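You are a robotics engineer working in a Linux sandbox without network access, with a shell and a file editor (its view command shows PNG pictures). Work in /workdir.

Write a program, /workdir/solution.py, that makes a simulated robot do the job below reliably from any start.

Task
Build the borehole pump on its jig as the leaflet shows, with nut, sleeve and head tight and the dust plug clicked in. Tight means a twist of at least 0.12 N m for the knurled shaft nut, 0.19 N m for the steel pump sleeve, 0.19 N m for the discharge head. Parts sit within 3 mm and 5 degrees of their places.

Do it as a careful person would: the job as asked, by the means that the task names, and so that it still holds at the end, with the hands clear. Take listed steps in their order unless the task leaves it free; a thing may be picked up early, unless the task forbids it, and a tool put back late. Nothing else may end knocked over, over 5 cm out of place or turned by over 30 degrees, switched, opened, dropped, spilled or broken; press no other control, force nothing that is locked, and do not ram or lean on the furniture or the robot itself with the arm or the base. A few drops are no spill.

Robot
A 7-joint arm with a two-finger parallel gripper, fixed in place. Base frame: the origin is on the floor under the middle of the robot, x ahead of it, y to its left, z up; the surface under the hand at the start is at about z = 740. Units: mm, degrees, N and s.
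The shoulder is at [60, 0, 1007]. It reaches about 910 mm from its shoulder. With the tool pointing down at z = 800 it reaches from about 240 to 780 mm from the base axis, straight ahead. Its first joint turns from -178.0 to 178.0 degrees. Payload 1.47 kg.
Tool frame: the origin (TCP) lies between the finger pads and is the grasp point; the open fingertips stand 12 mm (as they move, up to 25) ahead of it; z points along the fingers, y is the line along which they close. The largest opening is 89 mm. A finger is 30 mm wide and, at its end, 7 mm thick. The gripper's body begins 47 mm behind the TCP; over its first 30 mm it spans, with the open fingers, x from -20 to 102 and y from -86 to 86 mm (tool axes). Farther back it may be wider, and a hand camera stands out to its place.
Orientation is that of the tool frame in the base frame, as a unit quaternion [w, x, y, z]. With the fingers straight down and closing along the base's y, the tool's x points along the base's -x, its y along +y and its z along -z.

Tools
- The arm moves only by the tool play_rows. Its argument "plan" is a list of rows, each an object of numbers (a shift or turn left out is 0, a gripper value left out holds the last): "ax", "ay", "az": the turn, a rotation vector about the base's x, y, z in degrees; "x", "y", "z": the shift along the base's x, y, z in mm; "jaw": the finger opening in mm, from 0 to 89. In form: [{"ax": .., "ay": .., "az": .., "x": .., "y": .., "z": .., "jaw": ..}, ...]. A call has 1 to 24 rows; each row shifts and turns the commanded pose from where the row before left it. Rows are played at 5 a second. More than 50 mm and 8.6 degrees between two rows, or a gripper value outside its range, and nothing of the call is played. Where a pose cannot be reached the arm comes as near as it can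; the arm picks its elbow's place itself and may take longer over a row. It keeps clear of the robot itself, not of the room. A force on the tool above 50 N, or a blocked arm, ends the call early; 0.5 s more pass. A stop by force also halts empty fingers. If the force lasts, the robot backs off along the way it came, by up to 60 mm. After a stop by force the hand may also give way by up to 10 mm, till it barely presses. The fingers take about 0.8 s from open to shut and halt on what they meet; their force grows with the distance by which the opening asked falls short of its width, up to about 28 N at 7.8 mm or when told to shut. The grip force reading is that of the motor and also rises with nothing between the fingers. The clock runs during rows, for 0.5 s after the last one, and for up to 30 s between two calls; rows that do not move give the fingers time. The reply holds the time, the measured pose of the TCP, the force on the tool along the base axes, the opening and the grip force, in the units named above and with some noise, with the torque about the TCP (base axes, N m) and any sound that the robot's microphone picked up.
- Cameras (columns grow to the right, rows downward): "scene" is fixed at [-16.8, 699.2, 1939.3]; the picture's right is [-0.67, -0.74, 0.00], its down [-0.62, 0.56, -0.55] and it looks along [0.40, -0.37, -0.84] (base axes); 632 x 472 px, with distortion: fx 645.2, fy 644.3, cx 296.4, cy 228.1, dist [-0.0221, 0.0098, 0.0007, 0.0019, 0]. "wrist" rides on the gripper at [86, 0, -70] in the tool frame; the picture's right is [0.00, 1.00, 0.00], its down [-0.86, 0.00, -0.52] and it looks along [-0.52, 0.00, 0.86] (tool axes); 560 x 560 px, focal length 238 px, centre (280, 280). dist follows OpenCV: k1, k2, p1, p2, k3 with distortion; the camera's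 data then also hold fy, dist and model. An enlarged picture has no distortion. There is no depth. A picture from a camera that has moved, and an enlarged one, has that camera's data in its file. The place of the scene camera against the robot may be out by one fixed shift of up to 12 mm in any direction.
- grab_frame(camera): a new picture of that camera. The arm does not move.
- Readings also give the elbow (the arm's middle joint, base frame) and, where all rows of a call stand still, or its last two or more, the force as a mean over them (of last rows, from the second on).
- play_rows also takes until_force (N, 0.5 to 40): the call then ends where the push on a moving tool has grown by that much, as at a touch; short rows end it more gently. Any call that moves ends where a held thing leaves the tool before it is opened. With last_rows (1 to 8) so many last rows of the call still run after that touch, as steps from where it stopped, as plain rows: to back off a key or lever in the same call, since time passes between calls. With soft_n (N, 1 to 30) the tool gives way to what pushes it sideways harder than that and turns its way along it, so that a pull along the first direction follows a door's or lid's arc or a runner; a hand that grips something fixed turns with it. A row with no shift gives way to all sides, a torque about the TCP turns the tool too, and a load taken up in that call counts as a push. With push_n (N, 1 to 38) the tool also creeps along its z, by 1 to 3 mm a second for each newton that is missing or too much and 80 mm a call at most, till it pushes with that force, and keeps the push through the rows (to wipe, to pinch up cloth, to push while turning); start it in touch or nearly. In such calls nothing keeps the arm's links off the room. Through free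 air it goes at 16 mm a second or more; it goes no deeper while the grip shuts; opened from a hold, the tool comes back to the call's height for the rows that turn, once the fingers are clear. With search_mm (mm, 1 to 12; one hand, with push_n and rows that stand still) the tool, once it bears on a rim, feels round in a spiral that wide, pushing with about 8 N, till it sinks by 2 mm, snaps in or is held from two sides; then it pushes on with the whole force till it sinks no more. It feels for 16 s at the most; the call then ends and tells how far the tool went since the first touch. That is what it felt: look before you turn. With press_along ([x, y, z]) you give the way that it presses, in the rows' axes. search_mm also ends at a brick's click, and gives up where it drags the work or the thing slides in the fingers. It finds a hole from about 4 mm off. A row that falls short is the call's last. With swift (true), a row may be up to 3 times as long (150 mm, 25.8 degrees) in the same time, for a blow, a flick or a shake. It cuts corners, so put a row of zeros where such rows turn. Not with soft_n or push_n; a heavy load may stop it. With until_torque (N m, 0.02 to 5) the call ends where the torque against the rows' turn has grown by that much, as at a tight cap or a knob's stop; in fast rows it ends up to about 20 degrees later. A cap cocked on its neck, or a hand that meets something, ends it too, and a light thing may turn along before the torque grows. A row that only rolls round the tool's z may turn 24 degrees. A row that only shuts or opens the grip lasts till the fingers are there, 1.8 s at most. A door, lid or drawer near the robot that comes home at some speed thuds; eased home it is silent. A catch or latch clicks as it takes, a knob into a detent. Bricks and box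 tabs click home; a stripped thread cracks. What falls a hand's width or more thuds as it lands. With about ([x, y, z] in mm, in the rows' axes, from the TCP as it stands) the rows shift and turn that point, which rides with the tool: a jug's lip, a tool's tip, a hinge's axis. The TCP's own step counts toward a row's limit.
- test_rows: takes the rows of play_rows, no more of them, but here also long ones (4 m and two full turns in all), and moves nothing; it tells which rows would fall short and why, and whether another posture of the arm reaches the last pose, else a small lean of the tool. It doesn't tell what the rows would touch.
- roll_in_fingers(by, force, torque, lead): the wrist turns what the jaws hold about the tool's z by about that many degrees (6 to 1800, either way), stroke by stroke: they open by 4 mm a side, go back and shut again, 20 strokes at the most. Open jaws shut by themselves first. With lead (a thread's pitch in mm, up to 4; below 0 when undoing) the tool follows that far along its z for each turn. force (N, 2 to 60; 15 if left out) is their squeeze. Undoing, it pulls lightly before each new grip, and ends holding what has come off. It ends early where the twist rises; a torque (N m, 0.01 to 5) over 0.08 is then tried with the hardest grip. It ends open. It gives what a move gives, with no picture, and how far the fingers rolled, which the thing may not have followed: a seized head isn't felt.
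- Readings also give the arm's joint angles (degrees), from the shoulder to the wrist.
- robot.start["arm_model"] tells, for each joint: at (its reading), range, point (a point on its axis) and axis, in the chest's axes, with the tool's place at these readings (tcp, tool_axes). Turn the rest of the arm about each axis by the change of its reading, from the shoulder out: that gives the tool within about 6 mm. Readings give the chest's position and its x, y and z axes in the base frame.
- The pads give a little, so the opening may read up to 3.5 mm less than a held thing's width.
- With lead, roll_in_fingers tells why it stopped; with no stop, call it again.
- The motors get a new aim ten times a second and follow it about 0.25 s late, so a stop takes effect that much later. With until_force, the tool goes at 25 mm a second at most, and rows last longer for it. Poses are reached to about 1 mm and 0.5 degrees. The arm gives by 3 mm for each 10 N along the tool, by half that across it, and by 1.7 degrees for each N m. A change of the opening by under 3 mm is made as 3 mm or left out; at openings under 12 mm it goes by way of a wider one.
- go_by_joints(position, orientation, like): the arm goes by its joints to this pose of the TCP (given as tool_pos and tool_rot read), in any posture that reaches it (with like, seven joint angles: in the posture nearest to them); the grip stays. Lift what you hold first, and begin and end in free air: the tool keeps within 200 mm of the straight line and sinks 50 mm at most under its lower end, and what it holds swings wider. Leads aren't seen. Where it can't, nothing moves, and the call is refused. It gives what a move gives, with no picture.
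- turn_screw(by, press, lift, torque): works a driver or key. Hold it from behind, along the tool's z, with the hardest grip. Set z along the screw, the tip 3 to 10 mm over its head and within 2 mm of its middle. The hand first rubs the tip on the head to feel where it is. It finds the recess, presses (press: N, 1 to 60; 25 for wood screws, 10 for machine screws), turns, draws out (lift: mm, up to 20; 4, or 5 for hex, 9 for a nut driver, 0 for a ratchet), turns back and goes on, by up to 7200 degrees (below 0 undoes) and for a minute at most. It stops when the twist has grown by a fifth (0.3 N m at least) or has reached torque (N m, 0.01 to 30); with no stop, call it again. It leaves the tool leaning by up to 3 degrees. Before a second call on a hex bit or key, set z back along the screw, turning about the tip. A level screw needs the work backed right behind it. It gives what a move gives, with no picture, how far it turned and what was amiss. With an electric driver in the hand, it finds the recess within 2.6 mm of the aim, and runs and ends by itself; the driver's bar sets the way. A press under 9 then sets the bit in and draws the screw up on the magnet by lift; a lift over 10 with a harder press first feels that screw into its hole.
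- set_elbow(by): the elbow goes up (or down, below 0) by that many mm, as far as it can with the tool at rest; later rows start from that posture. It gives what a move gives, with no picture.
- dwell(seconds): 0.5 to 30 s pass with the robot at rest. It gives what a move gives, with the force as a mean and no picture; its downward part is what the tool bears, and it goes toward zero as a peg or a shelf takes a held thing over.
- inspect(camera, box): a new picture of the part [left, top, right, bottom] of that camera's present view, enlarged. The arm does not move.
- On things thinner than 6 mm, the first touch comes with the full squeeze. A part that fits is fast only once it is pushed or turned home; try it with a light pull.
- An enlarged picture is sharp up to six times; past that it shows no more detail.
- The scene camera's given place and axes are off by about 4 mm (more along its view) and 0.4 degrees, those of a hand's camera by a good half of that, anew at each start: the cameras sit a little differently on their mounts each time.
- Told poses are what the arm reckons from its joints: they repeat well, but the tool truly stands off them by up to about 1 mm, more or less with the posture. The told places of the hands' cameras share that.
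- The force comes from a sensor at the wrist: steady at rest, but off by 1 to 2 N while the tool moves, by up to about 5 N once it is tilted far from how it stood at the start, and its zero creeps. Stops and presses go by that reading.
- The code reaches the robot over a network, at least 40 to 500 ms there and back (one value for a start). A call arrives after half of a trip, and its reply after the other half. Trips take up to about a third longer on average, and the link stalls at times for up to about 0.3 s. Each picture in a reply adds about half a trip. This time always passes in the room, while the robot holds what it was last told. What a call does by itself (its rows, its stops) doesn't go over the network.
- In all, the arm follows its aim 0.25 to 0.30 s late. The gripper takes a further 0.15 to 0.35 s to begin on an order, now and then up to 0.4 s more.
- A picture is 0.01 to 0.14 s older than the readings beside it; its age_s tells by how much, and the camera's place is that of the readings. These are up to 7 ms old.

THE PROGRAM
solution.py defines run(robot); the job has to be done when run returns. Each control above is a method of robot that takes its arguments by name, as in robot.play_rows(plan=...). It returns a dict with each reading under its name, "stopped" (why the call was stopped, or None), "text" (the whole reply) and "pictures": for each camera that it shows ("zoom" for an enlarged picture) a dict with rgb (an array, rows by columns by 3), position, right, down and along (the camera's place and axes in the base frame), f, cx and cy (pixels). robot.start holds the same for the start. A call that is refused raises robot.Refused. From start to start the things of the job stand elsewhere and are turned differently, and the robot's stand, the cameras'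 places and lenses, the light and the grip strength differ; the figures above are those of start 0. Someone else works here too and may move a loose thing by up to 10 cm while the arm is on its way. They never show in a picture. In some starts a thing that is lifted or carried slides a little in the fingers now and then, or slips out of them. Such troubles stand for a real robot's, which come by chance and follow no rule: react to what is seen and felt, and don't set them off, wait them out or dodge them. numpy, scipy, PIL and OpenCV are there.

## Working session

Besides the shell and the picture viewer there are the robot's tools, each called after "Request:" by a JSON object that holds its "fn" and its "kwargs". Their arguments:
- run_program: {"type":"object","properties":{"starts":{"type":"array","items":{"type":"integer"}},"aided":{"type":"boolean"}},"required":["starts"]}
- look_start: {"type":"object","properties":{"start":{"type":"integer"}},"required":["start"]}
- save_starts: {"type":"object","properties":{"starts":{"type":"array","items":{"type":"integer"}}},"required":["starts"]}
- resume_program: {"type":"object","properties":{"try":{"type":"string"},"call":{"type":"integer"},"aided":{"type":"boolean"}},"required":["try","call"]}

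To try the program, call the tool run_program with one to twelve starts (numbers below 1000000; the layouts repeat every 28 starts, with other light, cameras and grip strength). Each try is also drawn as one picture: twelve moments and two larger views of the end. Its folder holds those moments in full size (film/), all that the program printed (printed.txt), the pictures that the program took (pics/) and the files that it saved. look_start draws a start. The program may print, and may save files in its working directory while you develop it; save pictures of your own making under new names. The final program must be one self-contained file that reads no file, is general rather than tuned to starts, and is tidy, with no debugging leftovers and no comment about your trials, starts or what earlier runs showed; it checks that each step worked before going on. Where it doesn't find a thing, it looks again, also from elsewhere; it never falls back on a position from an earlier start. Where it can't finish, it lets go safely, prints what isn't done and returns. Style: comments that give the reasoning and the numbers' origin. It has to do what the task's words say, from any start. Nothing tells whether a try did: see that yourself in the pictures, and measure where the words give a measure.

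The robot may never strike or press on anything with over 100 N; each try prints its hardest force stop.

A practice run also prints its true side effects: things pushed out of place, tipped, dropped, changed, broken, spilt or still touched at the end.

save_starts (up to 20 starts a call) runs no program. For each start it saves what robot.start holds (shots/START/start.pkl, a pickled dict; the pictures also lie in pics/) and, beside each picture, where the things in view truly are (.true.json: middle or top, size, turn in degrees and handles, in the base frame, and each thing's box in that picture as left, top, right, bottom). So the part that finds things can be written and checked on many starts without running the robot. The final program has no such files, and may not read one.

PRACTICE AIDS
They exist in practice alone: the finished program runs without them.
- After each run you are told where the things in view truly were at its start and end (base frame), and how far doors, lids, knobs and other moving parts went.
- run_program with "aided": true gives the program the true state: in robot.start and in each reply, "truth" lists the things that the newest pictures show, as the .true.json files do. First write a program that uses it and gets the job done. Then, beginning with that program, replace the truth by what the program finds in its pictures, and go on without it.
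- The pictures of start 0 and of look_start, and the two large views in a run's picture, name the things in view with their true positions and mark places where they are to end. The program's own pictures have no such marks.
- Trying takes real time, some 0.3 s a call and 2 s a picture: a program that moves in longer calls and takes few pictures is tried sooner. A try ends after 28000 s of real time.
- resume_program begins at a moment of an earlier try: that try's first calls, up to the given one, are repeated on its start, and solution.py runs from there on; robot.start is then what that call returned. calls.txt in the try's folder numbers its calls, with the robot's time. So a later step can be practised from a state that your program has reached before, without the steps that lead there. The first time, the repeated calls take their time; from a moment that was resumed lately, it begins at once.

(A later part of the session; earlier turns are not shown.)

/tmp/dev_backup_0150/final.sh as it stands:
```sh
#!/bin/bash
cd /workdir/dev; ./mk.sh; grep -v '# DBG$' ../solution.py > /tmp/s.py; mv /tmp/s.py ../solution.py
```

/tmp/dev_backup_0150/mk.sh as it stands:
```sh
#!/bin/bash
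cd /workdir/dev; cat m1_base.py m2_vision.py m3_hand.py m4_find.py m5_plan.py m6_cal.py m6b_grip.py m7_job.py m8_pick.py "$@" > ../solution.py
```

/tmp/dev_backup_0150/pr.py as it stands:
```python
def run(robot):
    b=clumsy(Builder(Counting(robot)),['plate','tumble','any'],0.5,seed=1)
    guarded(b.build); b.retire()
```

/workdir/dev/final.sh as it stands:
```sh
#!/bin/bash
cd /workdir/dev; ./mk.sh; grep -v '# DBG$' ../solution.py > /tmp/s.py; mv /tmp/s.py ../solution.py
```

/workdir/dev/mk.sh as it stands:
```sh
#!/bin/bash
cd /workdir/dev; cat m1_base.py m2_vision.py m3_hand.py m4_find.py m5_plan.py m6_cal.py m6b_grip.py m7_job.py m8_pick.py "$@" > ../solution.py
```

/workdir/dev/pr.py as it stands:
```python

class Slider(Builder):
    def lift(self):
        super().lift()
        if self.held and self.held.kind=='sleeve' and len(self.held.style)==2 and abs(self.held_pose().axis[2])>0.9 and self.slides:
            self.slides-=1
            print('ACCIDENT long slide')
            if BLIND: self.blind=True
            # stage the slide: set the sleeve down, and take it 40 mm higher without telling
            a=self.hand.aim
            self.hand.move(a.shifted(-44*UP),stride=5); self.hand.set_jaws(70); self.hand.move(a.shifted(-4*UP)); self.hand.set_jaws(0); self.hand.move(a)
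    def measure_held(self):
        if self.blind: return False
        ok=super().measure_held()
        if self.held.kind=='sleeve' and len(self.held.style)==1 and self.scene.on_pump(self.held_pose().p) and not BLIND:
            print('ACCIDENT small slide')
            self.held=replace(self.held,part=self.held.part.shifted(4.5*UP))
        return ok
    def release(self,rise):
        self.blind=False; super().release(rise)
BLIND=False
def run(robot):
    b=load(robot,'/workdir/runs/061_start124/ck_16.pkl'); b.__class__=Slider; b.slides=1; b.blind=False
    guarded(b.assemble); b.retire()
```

Request:
{"fn": "resume_program", "kwargs": {"try": "061_start124", "call": 484}}

```text
start 124: the program ran to its end; ended at 1976 s after 232 calls; force stops 0; side effects: none; picture: runs/062_start124/film.png
truly, at the start (base frame, mm): suction screen middle [615.0, -461.0, 749.0], turned -47.0 degrees; stage bowl middle [556.0, 73.0, 749.0], turned 93.0 degrees; stage impeller middle [758.0, -102.0, 752.0], turned -152.0 degrees; stage diffuser middle [515.0, -55.0, 747.0], turned -67.0 degrees; stage bowl middle [595.0, 213.0, 749.0], turned -149.0 degrees; stage impeller middle [711.0, 93.0, 752.0], turned 49.0 degrees; stage diffuser middle [299.0, 117.0, 747.0], turned 66.0 degrees; stage bowl middle [560.0, 302.0, 749.0], turned -180.0 degrees; stage impeller middle [632.0, 122.0, 752.0], turned -136.0 degrees; stage diffuser middle [686.0, 301.0, 747.0], turned -161.0 degrees; stage bowl middle [382.0, 4.0, 749.0], turned 83.0 degrees; stage impeller middle [539.0, 425.0, 752.0], turned 121.0 degrees; stage diffuser middle [724.0, 402.0, 747.0], turned 52.0 degrees; valve seat middle [526.0, -319.0, 755.0], turned 159.0 degrees; valve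 poppet middle [349.0, -160.0, 752.0], turned -108.0 degrees; knurled shaft nut middle [387.0, -363.0, 746.0], turned -4.0 degrees
truly, at the end (base frame, mm): suction screen middle [595.0, -49.0, 763.0], turned 98.0 degrees; valve poppet middle [346.0, -168.0, 752.0], turned -109.0 degrees; steel pump sleeve middle [595.0, -50.0, 839.0], turned 27.0 degrees; discharge head middle [595.0, -50.0, 922.0], turned 143.0 degrees; red dust plug middle [595.0, -50.0, 943.0], turned -167.0 degrees; leaflet middle [908.0, 122.0, 873.0], turned -90.0 degrees
DONE
```

```bash
cd /workdir/runs; sed -n 130,146p 061_start124/log.txt | grep -E "pick|TROUBLE|placed|!!" | cut -c1-120; echo ---; grep -vE "carry|^  File|^    |sight|Trying|!!.*asked" 062_start124/log.txt | cut -c1-110 | head -50
```

```text
  pick poppet [ 350.6  -159.97  740.  ] 0 (0,) [-1.  0.  0.]
  !! 1053.0 None stopped in row 3: the held thing left the tool; the commanded pose is now the measured one [ 401.2  -13
TROUBLE 450 the poppet slipped out of the fingers
  pick poppet [ 368.21 -151.03  745.55] 49 (20,) [58.  0. 29.]
  #68 poppet placed 0.55 [-0.1  -0.36  0.2 ] 0.29
---
CK 16 call 0 t 1118.8
  pick sleeve [ 722.51 -316.49  770.  ] 90 (0, 60) [134.   0.  30.]
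  !! 1144.8 None stopped in row 4: the held thing left the tool; the commanded pose is now the measured one [ 
TROUBLE 16 the sleeve slipped out of the fingers
  patches [(array([ 698.56, -257.59]), array([ 64.31, 156.21,   0.82,   0.08,   0.25,   0.1 ]))]
  #3 sleeve examine [ 698.56 -257.59  755.  ] [(0.43, 90), (0.43, 90), (0.13, 14), (0.13, 15), (0.12, 29), (0.
  #4 sleeve examine [ 698.56 -257.59  755.  ] [(0.43, 90), (0.43, 90), (0.13, 14), (0.13, 15), (0.12, 29), (0.
  #5 sleeve examine [ 698.56 -257.59  755.  ] [(0.43, 90), (0.43, 90), (0.13, 14), (0.13, 15), (0.12, 29), (0.
  pick sleeve [ 724.43 -318.82  770.  ] 90 (-20, 80) [135. -20.  10.]
  #8 sleeve held 0.62 0.62 [-0.88  0.1  -0.64] [ 0.02 -0.1   0.  ]
  lower [-0.3  -0.35  0.44]
  pick sleeve [ 612.42 -281.47  740.  ] 0 (0,) [-3.  0.  0.]
  #11 sleeve held 0.6 0.61 [0.54 0.5  0.59] [-0.11  0.25  0.  ]
ACCIDENT small slide
  lower [ 0.67 -0.25  0.1 ]
  roll 1050.0 [595.1  -49.6  904.23] 75.7 None
  roll 910.0 [595.3  -48.8  906.23] 75.7 None
  roll 182.0 [595.7  -49.2  906.23] 75.3 None
  roll -720.0 [594.6  -49.3  907.03] 75.7 None
  #12 sleeve held 0.54 0.54 [-0.49  2.12 -8.22] [ 0.25  0.72 -0.01]
  lower [0.4  0.99 0.19]
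TROUBLE 95 the sleeve was upside down
  pick sleeve [582.81 200.69 874.  ] 180 (0, 60) [-82.   0. -60.]
ACCIDENT long slide
  #15 sleeve held 0.64 0.64 [-17.87  33.74 -20.5 ] [-10.28  -5.95  -0.34]
  #16 sleeve held 0.71 0.71 [ 0.59 -0.45  0.54] [-0.22 -0.22 -0.13]
  lower [-0.36  0.03  0.18]
  pick sleeve [630.18 153.31 770.  ] 90 (10, 60) [113.  10.  30.]
  #19 sleeve held 0.66 0.66 [ 1.    2.13 -1.12] [ 0.82 -0.36 -0.01]
  lower [ 0.95 -0.09  0.43]
  pick sleeve [582.81 200.69 740.  ] 0 (0,) [-1.  0.  0.]
  #22 sleeve held 0.6 0.6 [-0.56  0.14  0.66] [-0.09  0.29  0.  ]
ACCIDENT small slide
  lower [ 0.67 -0.73  5.46]
  roll 881.0 [594.4  -49.2  902.33] 74.5 None
  roll 173.0 [594.5  -49.1  902.53] 74.9 the twist at the wrist rose to the torque asked for
  roll 1.0 [594.5  -49.1  902.53] 75.7 the twist at the wrist rose to the torque asked for
The sleeve is tight at 0.30 N m.
CK 17 call 169 t 1785.8
  pick head [ 512.04 -449.02  740.  ] 0 (0,) [5. 0. 0.]
  #25 head held 0.5 0.5 [-0.31  0.97 -1.24] [-0.   -0.23  0.  ]
  lower [ 0.32  0.26 -0.73]
  roll 717.0 [595.   -50.1  931.43] 75.3 the twist at the wrist rose to the torque asked for
  roll 1.0 [595.   -50.   931.43] 74.5 the twist at the wrist rose to the torque asked for
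The head is tight at 0.30 N m.
CK 18 call 196 t 1904.6
  pick plug [ 783.92 -291.6   740.  ] 0 (20,) [  2.   0. -20.]
  #28 plug held 0.6 0.6 [ 0.54 -0.01  1.16] [-0.03 -0.12 -0.  ]
  lower [ 0.41 -0.25  1.26]
  !! 1965.8 snap None [596.5  -48.8  975.03] 0.0
```

```bash
cd /workdir/dev; sed -i 's/^BLIND=False/BLIND=True/' pr.py; ./mk.sh dbg.py pr.py
```

```text
(no output)
```

Request:
{"fn": "resume_program", "kwargs": {"try": "061_start124", "call": 484}}

```text
start 124: the program ran to its end; ended at 1706 s after 206 calls; force stops 0; side effects: none; picture: runs/063_start124/film.png
truly, at the start (base frame, mm): suction screen middle [615.0, -461.0, 749.0], turned -47.0 degrees; stage bowl middle [556.0, 73.0, 749.0], turned 93.0 degrees; stage impeller middle [758.0, -102.0, 752.0], turned -152.0 degrees; stage diffuser middle [515.0, -55.0, 747.0], turned -67.0 degrees; stage bowl middle [595.0, 213.0, 749.0], turned -149.0 degrees; stage impeller middle [711.0, 93.0, 752.0], turned 49.0 degrees; stage diffuser middle [299.0, 117.0, 747.0], turned 66.0 degrees; stage bowl middle [560.0, 302.0, 749.0], turned -180.0 degrees; stage impeller middle [632.0, 122.0, 752.0], turned -136.0 degrees; stage diffuser middle [686.0, 301.0, 747.0], turned -161.0 degrees; stage bowl middle [382.0, 4.0, 749.0], turned 83.0 degrees; stage impeller middle [539.0, 425.0, 752.0], turned 121.0 degrees; stage diffuser middle [724.0, 402.0, 747.0], turned 52.0 degrees; valve seat middle [526.0, -319.0, 755.0], turned 159.0 degrees; valve poppet middle [349.0, -160.0, 752.0], turned -108.0 degrees; knurled shaft nut middle [387.0, -363.0, 746.0], turned -4.0 degrees
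truly, at the end (base frame, mm): suction screen middle [595.0, -51.0, 763.0], turned -38.0 degrees; valve poppet middle [346.0, -168.0, 752.0], turned -109.0 degrees; steel pump sleeve middle [595.0, -50.0, 839.0], turned 32.0 degrees; discharge head middle [595.0, -50.0, 922.0], turned 143.0 degrees; red dust plug middle [595.0, -50.0, 943.0], turned -165.0 degrees; leaflet middle [908.0, 122.0, 873.0], turned -90.0 degrees
DONE
```

```bash
cd /workdir/runs; grep -vE "carry|^  File|^    |sight|Trying|!!.*asked|patches" 063_start124/log.txt | cut -c1-110 | awk '/^CK 17/{exit} 1' | head -50
```

```text
CK 16 call 0 t 1118.8
  pick sleeve [ 722.47 -316.63  770.  ] 90 (0, 60) [134.   0.  30.]
  #3 sleeve held 0.8 0.8 [-0.41 -0.28 -1.4 ] [-0.33 -0.03  0.05]
  lower [ 0.06 -0.31  0.76]
  pick sleeve [ 612.42 -281.47  740.  ] 0 (0,) [-3.  0.  0.]
  #6 sleeve held 0.6 0.61 [ 0.4   0.88 -0.19] [0.05 0.22 0.  ]
  lower [ 0.59 -0.35 -3.99]
  #7 sleeve held 0.55 0.56 [ 0.59 -0.14  0.51] [ 0.15 -0.03 -0.  ]
  lower [ 0.1  -0.37  0.41]
TROUBLE 50 the sleeve was upside down
  pick sleeve [582.81 200.69 874.  ] 180 (0, 60) [-82.   0. -60.]
ACCIDENT long slide
  lower [ 0.34 -0.13  2.65]
  pick sleeve [616.31 142.66 770.  ] 90 (10, 60) [98. 10. 30.]
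TROUBLE 81 the sleeve is not where it was
  #11 sleeve examine [557.11 241.05 755.  ] [(0.49, 90), (0.49, 90), (0.13, 36), (0.12, 4), (0.12, 25), (0.11,
  #12 sleeve examine [557.11 241.05 755.  ] [(0.49, 90), (0.49, 90), (0.13, 36), (0.12, 4), (0.12, 25), (0.11,
  #13 sleeve examine [557.11 241.05 755.  ] [(0.49, 90), (0.49, 90), (0.13, 36), (0.12, 4), (0.12, 25), (0.11,
  pick sleeve [593.29 177.61 770.  ] 90 (10, 60) [94. 10. 30.]
  #16 sleeve held 0.71 0.7 [ 1.    0.79 -0.64] [ 0.63 -0.27  0.01]
  lower [0.07 0.58 0.79]
  pick sleeve [582.81 200.69 740.  ] 0 (0,) [-1.  0.  0.]
  #19 sleeve held 0.59 0.59 [-0.17  0.95  0.9 ] [-0.17  0.07  0.  ]
  lower [1.04 0.44 1.3 ]
  roll 881.0 [595.5  -49.6  902.43] 75.3 None
  roll 173.0 [595.3  -49.6  901.93] 74.9 the twist at the wrist rose to the torque asked for
  roll 1.0 [594.6  -49.4  901.63] 74.9 the twist at the wrist rose to the torque asked for
The sleeve is tight at 0.30 N m.
```

```bash
cd /workdir/dev; sed -i "s/self.hand.set_jaws(0); self.hand.move(a)$/self.hand.set_jaws(0); self.hand.move(a); raise Trouble('accident')/" pr.py; ./mk.sh dbg.py pr.py
```

```text
(no output)
```

Request:
{"fn": "resume_program", "kwargs": {"try": "061_start124", "call": 484}}

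```text
start 124: the program ran to its end; ended at 1860 s after 284 calls; force stops 0; side effects: none; picture: runs/064_start124/film.png
truly, at the start (base frame, mm): suction screen middle [615.0, -461.0, 749.0], turned -47.0 degrees; stage bowl middle [556.0, 73.0, 749.0], turned 93.0 degrees; stage impeller middle [758.0, -102.0, 752.0], turned -152.0 degrees; stage diffuser middle [515.0, -55.0, 747.0], turned -67.0 degrees; stage bowl middle [595.0, 213.0, 749.0], turned -149.0 degrees; stage impeller middle [711.0, 93.0, 752.0], turned 49.0 degrees; stage diffuser middle [299.0, 117.0, 747.0], turned 66.0 degrees; stage bowl middle [560.0, 302.0, 749.0], turned -180.0 degrees; stage impeller middle [632.0, 122.0, 752.0], turned -136.0 degrees; stage diffuser middle [686.0, 301.0, 747.0], turned -161.0 degrees; stage bowl middle [382.0, 4.0, 749.0], turned 83.0 degrees; stage impeller middle [539.0, 425.0, 752.0], turned 121.0 degrees; stage diffuser middle [724.0, 402.0, 747.0], turned 52.0 degrees; valve seat middle [526.0, -319.0, 755.0], turned 159.0 degrees; valve poppet middle [349.0, -160.0, 752.0], turned -108.0 degrees; knurled shaft nut middle [387.0, -363.0, 746.0], turned -4.0 degrees
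truly, at the end (base frame, mm): suction screen middle [595.0, -51.0, 763.0], turned -38.0 degrees; valve poppet middle [346.0, -168.0, 752.0], turned -109.0 degrees; steel pump sleeve middle [595.0, -50.0, 839.0], turned 87.0 degrees; discharge head middle [595.0, -50.0, 922.0], turned 144.0 degrees; red dust plug middle [595.0, -50.0, 943.0], turned -160.0 degrees; leaflet middle [908.0, 122.0, 873.0], turned -90.0 degrees
DONE
```

```bash
cd /workdir/runs; grep -vE "carry|^  File|^    |sight|Trying|!!.*asked|patches" 064_start124/log.txt | cut -c1-110 | awk '/ACCIDENT/{p=1} /^CK 17/{exit} p' | head -50
```

```text
ACCIDENT long slide
TROUBLE 105 accident
  lower [ 0.25  0.41 36.69]
TROUBLE 111 something is in the way on the table
  lower [-0.21 -0.07 33.01]
TROUBLE 117 the sleeve had shifted in the fingers
  #17 sleeve examine [415.47 136.74 755.  ] [(0.44, 0), (0.44, 0), (0.44, 0), (0.44, 0), (0.4, 0), (0.13, 94)]
  #18 sleeve examine [415.47 136.74 755.  ] [(0.44, 0), (0.44, 0), (0.44, 0), (0.44, 0), (0.4, 0), (0.13, 94)]
  #19 sleeve examine [415.47 136.74 755.  ] [(0.44, 0), (0.44, 0), (0.44, 0), (0.44, 0), (0.4, 0), (0.13, 94)]
  pick sleeve [415.26 136.5  740.  ] 0 (0,) [0. 0. 0.]
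  #22 sleeve held 0.6 0.6 [-0.87  1.22 -0.02] [-0.12  0.49  0.  ]
  lower [ 1.    0.11 -4.11]
  #23 sleeve held 0.53 0.55 [-0.4  -0.47 -0.22] [-0.08  0.38 -0.  ]
  lower [-0.23  0.1  -0.43]
TROUBLE 154 the sleeve was upside down
  pick sleeve [582.81 200.69 874.  ] 180 (0, 60) [-52.   0. -60.]
  #26 sleeve held 0.5 0.5 [ 0.64  1.14 -0.27] [0.18 0.3  0.16]
  lower [ 0.37  0.25 -0.47]
  pick sleeve [640.83 167.19 770.  ] 90 (20, 60) [128.  20.  30.]
  #29 sleeve held 0.6 0.6 [-0.9  -2.75 -1.16] [-3.61  1.1   0.01]
  lower [0.04 0.85 1.55]
  pick sleeve [582.81 200.69 740.  ] 0 (0,) [-1.  0.  0.]
  #32 sleeve held 0.59 0.6 [-0.76  0.87  0.79] [-0.21  0.24  0.  ]
  lower [0.98 0.   0.99]
  roll 1060.0 [595.6  -49.3  899.83] 75.3 None
  roll 1.0 [595.3  -49.5  899.83] 74.5 the twist at the wrist rose to the torque asked for
  roll 1.0 [595.3  -49.5  899.83] 75.3 the twist at the wrist rose to the torque asked for
The sleeve is tight at 0.30 N m.
```

```bash
cd /workdir/dev; ./mk.sh dbg.py
```

```text
(no output)
```

Request:
{"fn": "run_program", "kwargs": {"starts": [140,141,142,143,144,145,146,147,148,149,150,152]}}

```text
start 140: the program ran to its end; ended at 1352 s after 667 calls; force stops 0; side effects: none; picture: runs/065_start140/film.png
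truly, at the start (base frame, mm): suction screen middle [641.0, -86.0, 749.0], turned 12.0 degrees; stage bowl middle [539.0, 143.0, 749.0], turned 110.0 degrees; stage impeller middle [651.0, 136.0, 752.0], turned 145.0 degrees; stage diffuser middle [536.0, 293.0, 747.0], turned -172.0 degrees; stage bowl middle [679.0, 2.0, 749.0], turned 63.0 degrees; stage impeller middle [397.0, 104.0, 752.0], turned 120.0 degrees; stage diffuser middle [508.0, -16.0, 747.0], turned 105.0 degrees; stage bowl middle [741.0, 195.0, 749.0], turned 15.0 degrees; stage impeller middle [615.0, 410.0, 752.0], turned 96.0 degrees; stage diffuser middle [628.0, 321.0, 747.0], turned -120.0 degrees; stage bowl middle [338.0, 415.0, 749.0], turned -48.0 degrees; stage impeller middle [473.0, 456.0, 752.0], turned 129.0 degrees; stage diffuser middle [724.0, 461.0, 747.0], turned 170.0 degrees; valve seat middle [456.0, -270.0, 755.0], turned -155.0 degrees; valve poppet middle [751.0, 51.0, 752.0], turned 150.0 degrees; knurled shaft nut middle [674.0, -247.0, 746.0], turned -115.0 degrees
truly, at the end (base frame, mm): suction screen middle [595.0, 50.0, 763.0], turned 31.0 degrees; steel pump sleeve middle [595.0, 50.0, 839.0], turned 118.0 degrees; discharge head middle [595.0, 50.0, 922.0], turned -14.0 degrees; red dust plug middle [595.0, 50.0, 943.0], turned -21.0 degrees
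DONE

start 141: the program ran to its end; ended at 1340 s after 573 calls; force stops 0; side effects: none; picture: runs/065_start141/film.png
truly, at the start (base frame, mm): suction screen middle [870.0, -152.0, 749.0], turned -10.0 degrees; stage bowl middle [494.0, 46.0, 749.0], turned 113.0 degrees; stage impeller middle [607.0, 304.0, 752.0], turned -60.0 degrees; stage diffuser middle [712.0, 42.0, 747.0], turned -23.0 degrees; stage bowl middle [746.0, 125.0, 749.0], turned -178.0 degrees; stage impeller middle [499.0, 325.0, 752.0], turned 25.0 degrees; stage diffuser middle [416.0, 296.0, 747.0], turned 69.0 degrees; stage bowl middle [763.0, 491.0, 749.0], turned -118.0 degrees; stage impeller middle [298.0, 403.0, 752.0], turned -46.0 degrees; stage diffuser middle [683.0, 351.0, 747.0], turned 94.0 degrees; stage bowl middle [395.0, 155.0, 749.0], turned 62.0 degrees; stage impeller middle [623.0, 223.0, 752.0], turned 23.0 degrees; stage diffuser middle [667.0, 524.0, 747.0], turned -123.0 degrees; valve seat middle [498.0, -171.0, 755.0], turned -136.0 degrees; valve poppet middle [758.0, -44.0, 752.0], turned -73.0 degrees; knurled shaft nut middle [539.0, 171.0, 746.0], turned 82.0 degrees
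truly, at the end (base frame, mm): suction screen middle [595.0, 51.0, 763.0], turned 61.0 degrees; steel pump sleeve middle [595.0, 50.0, 839.0], turned -89.0 degrees; discharge head middle [595.0, 50.0, 922.0], turned 70.0 degrees; red dust plug middle [595.0, 50.0, 943.0], turned 43.0 degrees
DONE

start 142: the program ran to its end; ended at 1402 s after 574 calls; force stops 0; side effects: none; picture: runs/065_start142/film.png
truly, at the start (base frame, mm): suction screen middle [436.0, -210.0, 749.0], turned -39.0 degrees; stage bowl middle [517.0, -71.0, 749.0], turned 144.0 degrees; stage impeller middle [753.0, 9.0, 752.0], turned 134.0 degrees; stage diffuser middle [603.0, 213.0, 747.0], turned 169.0 degrees; stage bowl middle [477.0, 23.0, 749.0], turned -27.0 degrees; stage impeller middle [572.0, 308.0, 752.0], turned -68.0 degrees; stage diffuser middle [618.0, 53.0, 747.0], turned 101.0 degrees; stage bowl middle [450.0, 443.0, 749.0], turned -63.0 degrees; stage impeller middle [365.0, 214.0, 752.0], turned 125.0 degrees; stage diffuser middle [757.0, 117.0, 747.0], turned -96.0 degrees; stage bowl middle [442.0, 119.0, 749.0], turned 103.0 degrees; stage impeller middle [457.0, 348.0, 752.0], turned 135.0 degrees; stage diffuser middle [685.0, 357.0, 747.0], turned 169.0 degrees; valve seat middle [599.0, -410.0, 755.0], turned 133.0 degrees; valve poppet middle [712.0, -398.0, 752.0], turned -169.0 degrees; knurled shaft nut middle [592.0, -188.0, 746.0], turned -10.0 degrees
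truly, at the end (base frame, mm): suction screen middle [595.0, -50.0, 763.0], turned -30.0 degrees; steel pump sleeve middle [595.0, -50.0, 839.0], turned 103.0 degrees; discharge head middle [595.0, -50.0, 922.0], turned -117.0 degrees; red dust plug middle [595.0, -50.0, 943.0], turned -161.0 degrees
DONE

start 143: the program ran to its end; ended at 1891 s after 741 calls; force stops 0; side effects: none; picture: runs/065_start143/film.png
truly, at the start (base frame, mm): suction screen middle [501.0, 0.0, 749.0], turned -2.0 degrees; stage bowl middle [676.0, 267.0, 749.0], turned 93.0 degrees; stage impeller middle [763.0, 48.0, 752.0], turned 113.0 degrees; stage diffuser middle [673.0, 381.0, 747.0], turned -91.0 degrees; stage bowl middle [314.0, 504.0, 749.0], turned -124.0 degrees; stage impeller middle [454.0, 297.0, 752.0], turned 132.0 degrees; stage diffuser middle [488.0, 142.0, 747.0], turned 166.0 degrees; stage bowl middle [420.0, 382.0, 749.0], turned 29.0 degrees; stage impeller middle [615.0, 493.0, 752.0], turned -135.0 degrees; stage diffuser middle [585.0, 268.0, 747.0], turned -37.0 degrees; stage bowl middle [697.0, 548.0, 749.0], turned 89.0 degrees; stage impeller middle [505.0, 642.0, 752.0], turned 120.0 degrees; stage diffuser middle [593.0, 398.0, 747.0], turned 120.0 degrees; valve seat middle [610.0, -52.0, 755.0], turned -3.0 degrees; valve poppet middle [458.0, 224.0, 752.0], turned -74.0 degrees; knurled shaft nut middle [704.0, 172.0, 746.0], turned -112.0 degrees
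truly, at the end (base frame, mm): suction screen middle [596.0, 150.0, 763.0], turned 86.0 degrees; steel pump sleeve middle [595.0, 150.0, 839.0], turned 54.0 degrees; discharge head middle [595.0, 150.0, 922.0], turned 78.0 degrees; red dust plug middle [595.0, 150.0, 943.0], turned -37.0 degrees
DONE

start 144: the program ran to its end; ended at 1565 s after 723 calls; force stops 0; side effects: none; picture: runs/065_start144/film.png
truly, at the start (base frame, mm): suction screen middle [479.0, -10.0, 749.0], turned 125.0 degrees; stage bowl middle [597.0, 370.0, 749.0], turned 0.0 degrees; stage impeller middle [544.0, -153.0, 752.0], turned 56.0 degrees; stage diffuser middle [687.0, -31.0, 747.0], turned -144.0 degrees; stage bowl middle [464.0, 161.0, 749.0], turned 152.0 degrees; stage impeller middle [493.0, 408.0, 752.0], turned -101.0 degrees; stage diffuser middle [610.0, 70.0, 747.0], turned -5.0 degrees; stage bowl middle [319.0, 225.0, 749.0], turned -76.0 degrees; stage impeller middle [741.0, 87.0, 752.0], turned 16.0 degrees; stage diffuser middle [604.0, 257.0, 747.0], turned 0.0 degrees; stage bowl middle [419.0, 292.0, 749.0], turned 6.0 degrees; stage impeller middle [668.0, 181.0, 752.0], turned -118.0 degrees; stage diffuser middle [684.0, 344.0, 747.0], turned 51.0 degrees; valve seat middle [778.0, -247.0, 755.0], turned 79.0 degrees; valve poppet middle [689.0, -172.0, 752.0], turned -144.0 degrees; knurled shaft nut middle [666.0, -464.0, 746.0], turned 129.0 degrees
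truly, at the end (base frame, mm): suction screen middle [595.0, -51.0, 763.0], turned 126.0 degrees; steel pump sleeve middle [595.0, -50.0, 839.0], turned 48.0 degrees; discharge head middle [595.0, -50.0, 922.0], turned 53.0 degrees; red dust plug middle [595.0, -50.0, 943.0], turned -66.0 degrees; leaflet middle [898.0, 105.0, 873.0], turned -91.0 degrees
DONE

start 145: the program ran to its end; ended at 1325 s after 568 calls; force stops 0; side effects: none; picture: runs/065_start145/film.png
truly, at the start (base frame, mm): suction screen middle [488.0, -201.0, 749.0], turned 157.0 degrees; stage bowl middle [769.0, 284.0, 749.0], turned -17.0 degrees; stage impeller middle [682.0, -16.0, 752.0], turned -4.0 degrees; stage diffuser middle [767.0, -154.0, 747.0], turned -111.0 degrees; stage bowl middle [565.0, 201.0, 749.0], turned -11.0 degrees; stage impeller middle [422.0, 59.0, 752.0], turned -10.0 degrees; stage diffuser middle [643.0, 95.0, 747.0], turned -21.0 degrees; stage bowl middle [352.0, 229.0, 749.0], turned 129.0 degrees; stage impeller middle [444.0, 149.0, 752.0], turned -122.0 degrees; stage diffuser middle [683.0, 302.0, 747.0], turned -115.0 degrees; stage bowl middle [529.0, 321.0, 749.0], turned -152.0 degrees; stage impeller middle [509.0, 413.0, 752.0], turned 147.0 degrees; stage diffuser middle [691.0, 511.0, 747.0], turned -34.0 degrees; valve seat middle [735.0, -347.0, 755.0], turned -149.0 degrees; valve poppet middle [668.0, -232.0, 752.0], turned -66.0 degrees; knurled shaft nut middle [601.0, -115.0, 746.0], turned 153.0 degrees
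truly, at the end (base frame, mm): suction screen middle [595.0, -1.0, 763.0], turned 162.0 degrees; steel pump sleeve middle [595.0, 0.0, 839.0], turned -99.0 degrees; discharge head middle [595.0, 0.0, 922.0], turned 47.0 degrees; red dust plug middle [595.0, 0.0, 943.0], turned 29.0 degrees
DONE

start 146: the program ran to its end; ended at 1485 s after 616 calls; force stops 0; side effects: none; picture: runs/065_start146/film.png
truly, at the start (base frame, mm): suction screen middle [695.0, -489.0, 749.0], turned 139.0 degrees; stage bowl middle [618.0, 192.0, 749.0], turned 86.0 degrees; stage impeller middle [358.0, -72.0, 752.0], turned -170.0 degrees; stage diffuser middle [390.0, 68.0, 747.0], turned 49.0 degrees; stage bowl middle [516.0, 269.0, 749.0], turned 153.0 degrees; stage impeller middle [360.0, 270.0, 752.0], turned 161.0 degrees; stage diffuser middle [492.0, 80.0, 747.0], turned -124.0 degrees; stage bowl middle [528.0, 366.0, 749.0], turned -25.0 degrees; stage impeller middle [679.0, -46.0, 752.0], turned 148.0 degrees; stage diffuser middle [737.0, 229.0, 747.0], turned -33.0 degrees; stage bowl middle [519.0, 454.0, 749.0], turned -76.0 degrees; stage impeller middle [600.0, 278.0, 752.0], turned -76.0 degrees; stage diffuser middle [689.0, 324.0, 747.0], turned 157.0 degrees; valve seat middle [446.0, -330.0, 755.0], turned 114.0 degrees; valve poppet middle [421.0, -107.0, 752.0], turned -19.0 degrees; knurled shaft nut middle [686.0, -179.0, 746.0], turned -90.0 degrees
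truly, at the end (base frame, mm): suction screen middle [595.0, -50.0, 763.0], turned 106.0 degrees; steel pump sleeve middle [595.0, -50.0, 839.0], turned 62.0 degrees; discharge head middle [595.0, -50.0, 922.0], turned 98.0 degrees; red dust plug middle [595.0, -50.0, 943.0], turned -17.0 degrees; leaflet middle [931.0, 64.0, 873.0], turned -100.0 degrees
DONE

start 147: the program ran to its end; ended at 1550 s after 636 calls; force stops 0; side effects: none; picture: runs/065_start147/film.png
truly, at the start (base frame, mm): suction screen middle [385.0, -76.0, 749.0], turned 38.0 degrees; stage bowl middle [432.0, 191.0, 749.0], turned -16.0 degrees; stage impeller middle [610.0, 364.0, 752.0], turned -118.0 degrees; stage diffuser middle [530.0, 504.0, 747.0], turned 58.0 degrees; stage bowl middle [619.0, 552.0, 749.0], turned 119.0 degrees; stage impeller middle [596.0, 132.0, 752.0], turned 168.0 degrees; stage diffuser middle [699.0, 258.0, 747.0], turned 36.0 degrees; stage bowl middle [429.0, 56.0, 749.0], turned 110.0 degrees; stage impeller middle [396.0, 379.0, 752.0], turned -134.0 degrees; stage diffuser middle [518.0, 376.0, 747.0], turned 68.0 degrees; stage bowl middle [681.0, 150.0, 749.0], turned -8.0 degrees; stage impeller middle [682.0, 438.0, 752.0], turned 179.0 degrees; stage diffuser middle [277.0, 196.0, 747.0], turned -39.0 degrees; valve seat middle [391.0, -236.0, 755.0], turned -175.0 degrees; valve poppet middle [633.0, -226.0, 752.0], turned -56.0 degrees; knurled shaft nut middle [682.0, 36.0, 746.0], turned -98.0 degrees
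truly, at the end (base frame, mm): suction screen middle [595.0, 50.0, 763.0], turned 61.0 degrees; steel pump sleeve middle [595.0, 50.0, 839.0], turned 141.0 degrees; discharge head middle [595.0, 50.0, 922.0], turned 39.0 degrees; red dust plug middle [595.0, 50.0, 943.0], turned -162.0 degrees
DONE

start 148: the program ran to its end; ended at 1429 s after 646 calls; force stops 0; side effects: none; picture: runs/065_start148/film.png
truly, at the start (base frame, mm): suction screen middle [559.0, -54.0, 749.0], turned -73.0 degrees; stage bowl middle [327.0, 48.0, 749.0], turned -29.0 degrees; stage impeller middle [491.0, 454.0, 752.0], turned -105.0 degrees; stage diffuser middle [660.0, -82.0, 747.0], turned -114.0 degrees; stage bowl middle [665.0, 149.0, 749.0], turned 27.0 degrees; stage impeller middle [669.0, 2.0, 752.0], turned -28.0 degrees; stage diffuser middle [440.0, 272.0, 747.0], turned 175.0 degrees; stage bowl middle [635.0, 330.0, 749.0], turned -156.0 degrees; stage impeller middle [520.0, 72.0, 752.0], turned -20.0 degrees; stage diffuser middle [567.0, 490.0, 747.0], turned -10.0 degrees; stage bowl middle [361.0, 180.0, 749.0], turned -165.0 degrees; stage impeller middle [643.0, 250.0, 752.0], turned 13.0 degrees; stage diffuser middle [677.0, 430.0, 747.0], turned 40.0 degrees; valve seat middle [711.0, -294.0, 755.0], turned 16.0 degrees; valve poppet middle [383.0, -263.0, 752.0], turned 160.0 degrees; knurled shaft nut middle [507.0, 182.0, 746.0], turned -78.0 degrees
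truly, at the end (base frame, mm): suction screen middle [595.0, 50.0, 763.0], turned -57.0 degrees; steel pump sleeve middle [595.0, 50.0, 839.0], turned -99.0 degrees; discharge head middle [595.0, 50.0, 922.0], turned -111.0 degrees; red dust plug middle [595.0, 50.0, 943.0], turned 51.0 degrees
DONE

start 149: the program ran to its end; ended at 1286 s after 603 calls; force stops 0; side effects: none; picture: runs/065_start149/film.png
truly, at the start (base frame, mm): suction screen middle [331.0, -396.0, 749.0], turned 153.0 degrees; stage bowl middle [369.0, 53.0, 749.0], turned 149.0 degrees; stage impeller middle [522.0, -129.0, 752.0], turned -81.0 degrees; stage diffuser middle [679.0, 29.0, 747.0], turned -85.0 degrees; stage bowl middle [503.0, -273.0, 749.0], turned 89.0 degrees; stage impeller middle [715.0, 378.0, 752.0], turned -68.0 degrees; stage diffuser middle [611.0, 157.0, 747.0], turned -100.0 degrees; stage bowl middle [555.0, 259.0, 749.0], turned -82.0 degrees; stage impeller middle [477.0, -8.0, 752.0], turned 173.0 degrees; stage diffuser middle [468.0, 209.0, 747.0], turned 64.0 degrees; stage bowl middle [434.0, 322.0, 749.0], turned -66.0 degrees; stage impeller middle [591.0, -38.0, 752.0], turned 67.0 degrees; stage diffuser middle [724.0, 215.0, 747.0], turned -5.0 degrees; valve seat middle [529.0, -571.0, 755.0], turned -169.0 degrees; valve poppet middle [463.0, -359.0, 752.0], turned -13.0 degrees; knurled shaft nut middle [660.0, -39.0, 746.0], turned 6.0 degrees
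truly, at the end (base frame, mm): suction screen middle [595.0, -150.0, 763.0], turned -171.0 degrees; steel pump sleeve middle [595.0, -150.0, 839.0], turned -100.0 degrees; discharge head middle [595.0, -150.0, 922.0], turned -25.0 degrees; red dust plug middle [595.0, -150.0, 943.0], turned -23.0 degrees; leaflet middle [925.0, 92.0, 873.0], turned -80.0 degrees
DONE

start 150: the program ran to its end; ended at 1489 s after 599 calls; force stops 0; side effects: none; picture: runs/065_start150/film.png
truly, at the start (base frame, mm): suction screen middle [654.0, -239.0, 749.0], turned -66.0 degrees; stage bowl middle [348.0, 112.0, 749.0], turned -23.0 degrees; stage impeller middle [585.0, -60.0, 752.0], turned 52.0 degrees; stage diffuser middle [850.0, -283.0, 747.0], turned 63.0 degrees; stage bowl middle [536.0, 71.0, 749.0], turned -71.0 degrees; stage impeller middle [661.0, 354.0, 752.0], turned 110.0 degrees; stage diffuser middle [700.0, 94.0, 747.0], turned 176.0 degrees; stage bowl middle [444.0, 185.0, 749.0], turned -2.0 degrees; stage impeller middle [644.0, 192.0, 752.0], turned -64.0 degrees; stage diffuser middle [369.0, 274.0, 747.0], turned -83.0 degrees; stage bowl middle [515.0, 273.0, 749.0], turned 27.0 degrees; stage impeller middle [748.0, 187.0, 752.0], turned -170.0 degrees; stage diffuser middle [776.0, 283.0, 747.0], turned -89.0 degrees; valve seat middle [583.0, -589.0, 755.0], turned -81.0 degrees; valve poppet middle [467.0, -181.0, 752.0], turned 79.0 degrees; knurled shaft nut middle [439.0, -350.0, 746.0], turned -8.0 degrees
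truly, at the end (base frame, mm): suction screen middle [595.0, -149.0, 763.0], turned -74.0 degrees; steel pump sleeve middle [595.0, -150.0, 839.0], turned -89.0 degrees; discharge head middle [595.0, -150.0, 922.0], turned 99.0 degrees; red dust plug middle [595.0, -150.0, 943.0], turned 19.0 degrees; leaflet middle [932.0, 68.0, 873.0], turned -89.0 degrees
DONE

start 152: the program ran to its end; ended at 1568 s after 707 calls; force stops 0; side effects: none; picture: runs/065_start152/film.png
truly, at the start (base frame, mm): suction screen middle [615.0, -461.0, 749.0], turned -47.0 degrees; stage bowl middle [556.0, 73.0, 749.0], turned 93.0 degrees; stage impeller middle [758.0, -102.0, 752.0], turned -152.0 degrees; stage diffuser middle [515.0, -55.0, 747.0], turned -67.0 degrees; stage bowl middle [595.0, 213.0, 749.0], turned -149.0 degrees; stage impeller middle [711.0, 93.0, 752.0], turned 49.0 degrees; stage diffuser middle [299.0, 117.0, 747.0], turned 66.0 degrees; stage bowl middle [560.0, 302.0, 749.0], turned -180.0 degrees; stage impeller middle [632.0, 122.0, 752.0], turned -136.0 degrees; stage diffuser middle [686.0, 301.0, 747.0], turned -161.0 degrees; stage bowl middle [382.0, 4.0, 749.0], turned 83.0 degrees; stage impeller middle [539.0, 425.0, 752.0], turned 121.0 degrees; stage diffuser middle [724.0, 402.0, 747.0], turned 52.0 degrees; valve seat middle [526.0, -319.0, 755.0], turned 159.0 degrees; valve poppet middle [349.0, -160.0, 752.0], turned -108.0 degrees; knurled shaft nut middle [387.0, -363.0, 746.0], turned -4.0 degrees
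truly, at the end (base frame, mm): suction screen middle [596.0, -50.0, 763.0], turned -38.0 degrees; steel pump sleeve middle [595.0, -50.0, 839.0], turned 150.0 degrees; discharge head middle [595.0, -50.0, 922.0], turned 142.0 degrees; red dust plug middle [595.0, -50.0, 943.0], turned -166.0 degrees; leaflet middle [908.0, 122.0, 873.0], turned -90.0 degrees
DONE
```

```bash
cd /workdir/runs; for d in 065_*; do echo "$d: $(grep -c ' is tight at' $d/log.txt) tight, $(grep -c '!!.*snap' $d/log.txt) snap, thud $(grep -c thud $d/log.txt) | $(grep TROUBLE $d/log.txt | cut -d' ' -f3- | sed 's/^the //; s/ out of the fingers//' | tr '\n' ';')"; done; grep -h "is tight at" 065_*/log.txt | sort | uniq -c; cd ../dev; ./final.sh; cd ..; awk 'length>110 {print FNR": "length}' solution.py; python3 -m py_compile solution.py; rm -rf __pycache__; grep -nE "DBG|dbg|pickle|open\(" solution.py; md5sum solution.py; wc -l solution.py
```

```text
065_start140: 3 tight, 1 snap, thud 0 | bowl is not where it was;sleeve was upside down;
065_start141: 3 tight, 1 snap, thud 0 | 
065_start142: 3 tight, 1 snap, thud 0 | 
065_start143: 3 tight, 1 snap, thud 0 | diffuser slipped;sleeve is stuck on the pump;sleeve slipped;sleeve was upside down;head is not where it was;
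065_start144: 3 tight, 1 snap, thud 0 | bowl slipped;bowl is not where it was;sleeve was upside down;
065_start145: 3 tight, 1 snap, thud 0 | 
065_start146: 3 tight, 1 snap, thud 0 | impeller slipped;impeller is not where it was;
065_start147: 3 tight, 1 snap, thud 0 | sleeve was upside down;
065_start148: 3 tight, 1 snap, thud 0 | sleeve was upside down;
065_start149: 3 tight, 1 snap, thud 0 | plug is not where it was;
065_start150: 3 tight, 1 snap, thud 0 | 
065_start152: 3 tight, 1 snap, thud 0 | sleeve was upside down;sleeve did not run down its thread;
     12 The head is tight at 0.30 N m.
     12 The nut is tight at 0.19 N m.
     12 The sleeve is tight at 0.30 N m.
447342b4484367fa708a2e74177cc68f  solution.py
2263 solution.py
```

```bash
cd /workdir/runs; for s in 143 152; do echo == $s; awk '/^CK 16/{p=1} /^CK 17/{exit} p' 065_start$s/log.txt | grep -vE "carry|sight|Trying|!!.*asked|patches|examine" | sed 's/the twist at the wrist rose to the torque asked for/STOP/' | cut -c1-105 | head -42; done
```

```text
== 143
CK 16 call 490 t 1053.6
  pick sleeve [ 706.61 -310.73  770.  ] 90 (10, 60) [125.  10.  30.]
  #71 sleeve held 0.77 0.77 [-0.59  0.3  -0.86] [ 0.19  0.21 -0.01]
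  lower [-0.43 -0.29  1.48]
  pick sleeve [ 609.71 -106.85  740.  ] 0 (0,) [1. 0. 0.]
  #74 sleeve held 0.6 0.6 [-1.07  1.08  0.37] [-0.07  0.36  0.  ]
  lower [ 0.09  0.88 -2.72]
TROUBLE 533 the sleeve is stuck on the pump
  roll 1060.0 [595.8  150.1  906.54] 75.2 None
  roll 900.0 [596.2  150.4  905.74] 74.4 None
  roll 182.0 [596.3  150.4  907.34] 74.4 None
  roll -720.0 [595.   149.1  907.24] 75.6 None
  !! 1369.4 None stopped in row 19: the held thing left the tool; the commanded pose is now the measured 
TROUBLE 546 the sleeve slipped out of the fingers
  change 744
  pick sleeve [594.24 149.8  768.63] 0 (0,) [-10.   0.   0.]
  #80 sleeve held 0.6 0.6 [ 0.15 -0.09 -0.88] [ 0.02 -0.62 -0.  ]
  lower [ 0.96  0.54 -2.95]
  #81 sleeve held 0.55 0.55 [-0.05  1.03 -2.28] [ 0.02  0.3  -0.  ]
  lower [-1.18 -0.85  0.08]
TROUBLE 587 the sleeve was upside down
  pick sleeve [392.07 288.67 874.  ] 180 (0, 60) [-92.   0. -60.]
  #84 sleeve held 0.58 0.58 [-0.51  0.85  2.68] [ 3.03 11.39 -0.29]
  lower [ 0.26 -0.41  0.59]
  pick sleeve [456.79 271.33 770.  ] 90 (20, 60) [123.  20.  30.]
  #87 sleeve held 0.61 0.61 [-2.79  3.08 -1.77] [ 1.28  0.82 -0.05]
  lower [-0.03  0.02  0.96]
  pick sleeve [392.07 288.67 740.  ] 0 (0,) [-1.  0.  0.]
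  #90 sleeve held 0.6 0.6 [0.05 0.23 0.54] [ 0.01  0.25 -0.  ]
  lower [ 0.82 -0.09  0.94]
  roll 1060.0 [595.1  149.8  899.74] 75.6 None
  roll 10.0 [594.8  149.7  899.74] 74.4 STOP
  roll 1.0 [594.7  149.7  899.54] 74.4 STOP
The sleeve is tight at 0.30 N m.
== 152
CK 16 call 459 t 883.1
  pick sleeve [ 722.1  -318.93  770.  ] 90 (0, 60) [135.   0.  30.]
  #66 sleeve held 0.56 0.56 [ -7.82 -11.6    0.91] [-11.87   7.18  -0.06]
  lower [ 0.28 -0.06  0.72]
  pick sleeve [ 612.42 -281.47  740.  ] 0 (0,) [-3.  0.  0.]
  #69 sleeve held 0.6 0.6 [-0.32  0.16 -0.4 ] [ 0.1   0.06 -0.  ]
  lower [ 0.34  0.14 -4.6 ]
  #70 sleeve held 0.56 0.56 [0.32 0.35 0.74] [ 0.04 -0.23  0.  ]
  lower [ 0.84  0.48 -0.36]
TROUBLE 509 the sleeve was upside down
  pick sleeve [442.77 146.93 874.  ] 180 (0, 60) [-102.    0.  -60.]
  #73 sleeve held 0.59 0.59 [-0.53 -0.49 -0.09] [ 0.03  0.06 -0.09]
  lower [ 0.51  0.3  -0.19]
  pick sleeve [500.79 113.43 770.  ] 90 (20, 60) [128.  20.  30.]
  #76 sleeve held 0.66 0.66 [-1.26 -1.05 -1.6 ] [-0.2   0.19  0.  ]
  lower [-0.37 -0.22  0.28]
  pick sleeve [442.77 146.93 740.  ] 0 (0,) [-1.  0.  0.]
  #79 sleeve held 0.59 0.59 [-0.04 -0.58 -0.2 ] [-0.07  0.03  0.  ]
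  lower [ 0.17 -0.01  0.1 ]
  roll 1.0 [594.3  -50.3  903.85] 74.5 STOP
  roll 0.0 [594.9  -50.3  903.25] 75.6 STOP
  roll 1.0 [594.4  -50.1  902.75] 75.3 STOP
  roll 16.0 [594.2  -49.8  903.15] 74.5 STOP
  roll 1.0 [594.1  -49.2  902.95] 75.3 STOP
  roll 1.0 [594.8  -49.2  902.95] 74.5 STOP
  roll -740.0 [595.8  -50.2  907.05] 75.3 None
TROUBLE 607 the sleeve did not run down its thread
  #80 sleeve held 0.6 0.59 [-2.22  0.78 -3.9 ] [ 0.27  0.17 -0.  ]
  lower [-0.42  0.52 -0.78]
  pick sleeve [442.77 146.93 740.  ] 0 (0,) [29.  0.  0.]
  #83 sleeve held 0.59 0.61 [-0.27 -0.01 -0.47] [-0.07  0.02  0.  ]
  lower [ 0.19  0.45 -0.27]
  roll 1069.0 [595.4  -50.2  898.65] 75.6 STOP
  roll 1.0 [595.2  -50.6  898.85] 75.3 STOP
The sleeve is tight at 0.30 N m.
```

```bash
cd /workdir; diff runs/060_start124/solution.py solution.py | grep '^>' | cut -c3-; grep -nE "[Ss]tart [0-9]|trial|tries|earlier|run [0-9]" solution.py | grep -E "#|\"\"\"" | cut -c1-140
```

```text
        to land on just above their place, and so need no fine limit. The sleeve may have slid in
        the fingers on its long way down, and sinks onto its thread once it is let go."""
        return HOME_ERROR + {"screen": 1, "impeller": 1, "poppet": 1, "sleeve": 10}.get(self.kind, 0)
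        self.balked = False     # whether the held part has borne too high over the table
        # Small sags are always looked for; a wide pivot only if nothing fits well. The sleeve can
        # also run far along its axis and still be held, and its long sides flatter a wrong fit.
        small, wide, good = [(sag, 0) for sag in (-3, 0, 3, 6, 9)], [(0, 0), (6, 0)], SEEN + 0.1
        if kind == "sleeve":
            wide, good = [(0, run) for run in range(-56, 57, 8)], SEEN + 0.2
        for slides, most, enough in ((small, 12, 1), (wide, 90, good)):
                moved = [Pose(pads - sag * UP, turn(pitch * y)) * pose.shifted(run * pose.axis - pads)
                         for sag, run in slides for pitch in range(-most, most + 1, 6)]
    def lower(self, target, beyond, push=5):
        if above < 9 or not self.hand.move(tool.shifted(7 * UP), stride=5, until_force=push):
        opening, self.held, self.balked = self.held.opening(RELEASE), None, False
            if self.balked:
                # Twice, on two bare places, is no obstacle: the part hangs lower than it seems to.
                self.abandon()
                raise Trouble(f"the {self.missing.kind} had shifted in the fingers")
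            self.balked = True
            # It rubs there with some 5 N, so it takes a firmer push.
            above = self.lower(Pose(target.p + shift, target.R @ turn([0, 0, spin])), beyond=4,
                               push=12 if guided else 5)
    def reverse(self, step):
        """Take off a part whose ends look alike, and note that it has to be turned over: only one
        end takes the thread, and the other slides on past it."""
        self.lift()
        thing = self.put_aside()
        thing.pose = flipped(step.kind, thing.pose)
        raise Trouble(f"the {step.kind} was upside down")

        spins on for half as many turns again has not caught, and counts as not turned at all."""
        grip, caught = take_hold(), self.turned > 0
        if step.kind == "sleeve" and not caught:
            # Its wrong end goes only 5 mm lower than the right one; a slide in the fingers hides that.
            self.reverse(step)
                self.reverse(step)
1969:        # The fingertips start 13 mm short of the thing, so their stroke is 58 mm.
```

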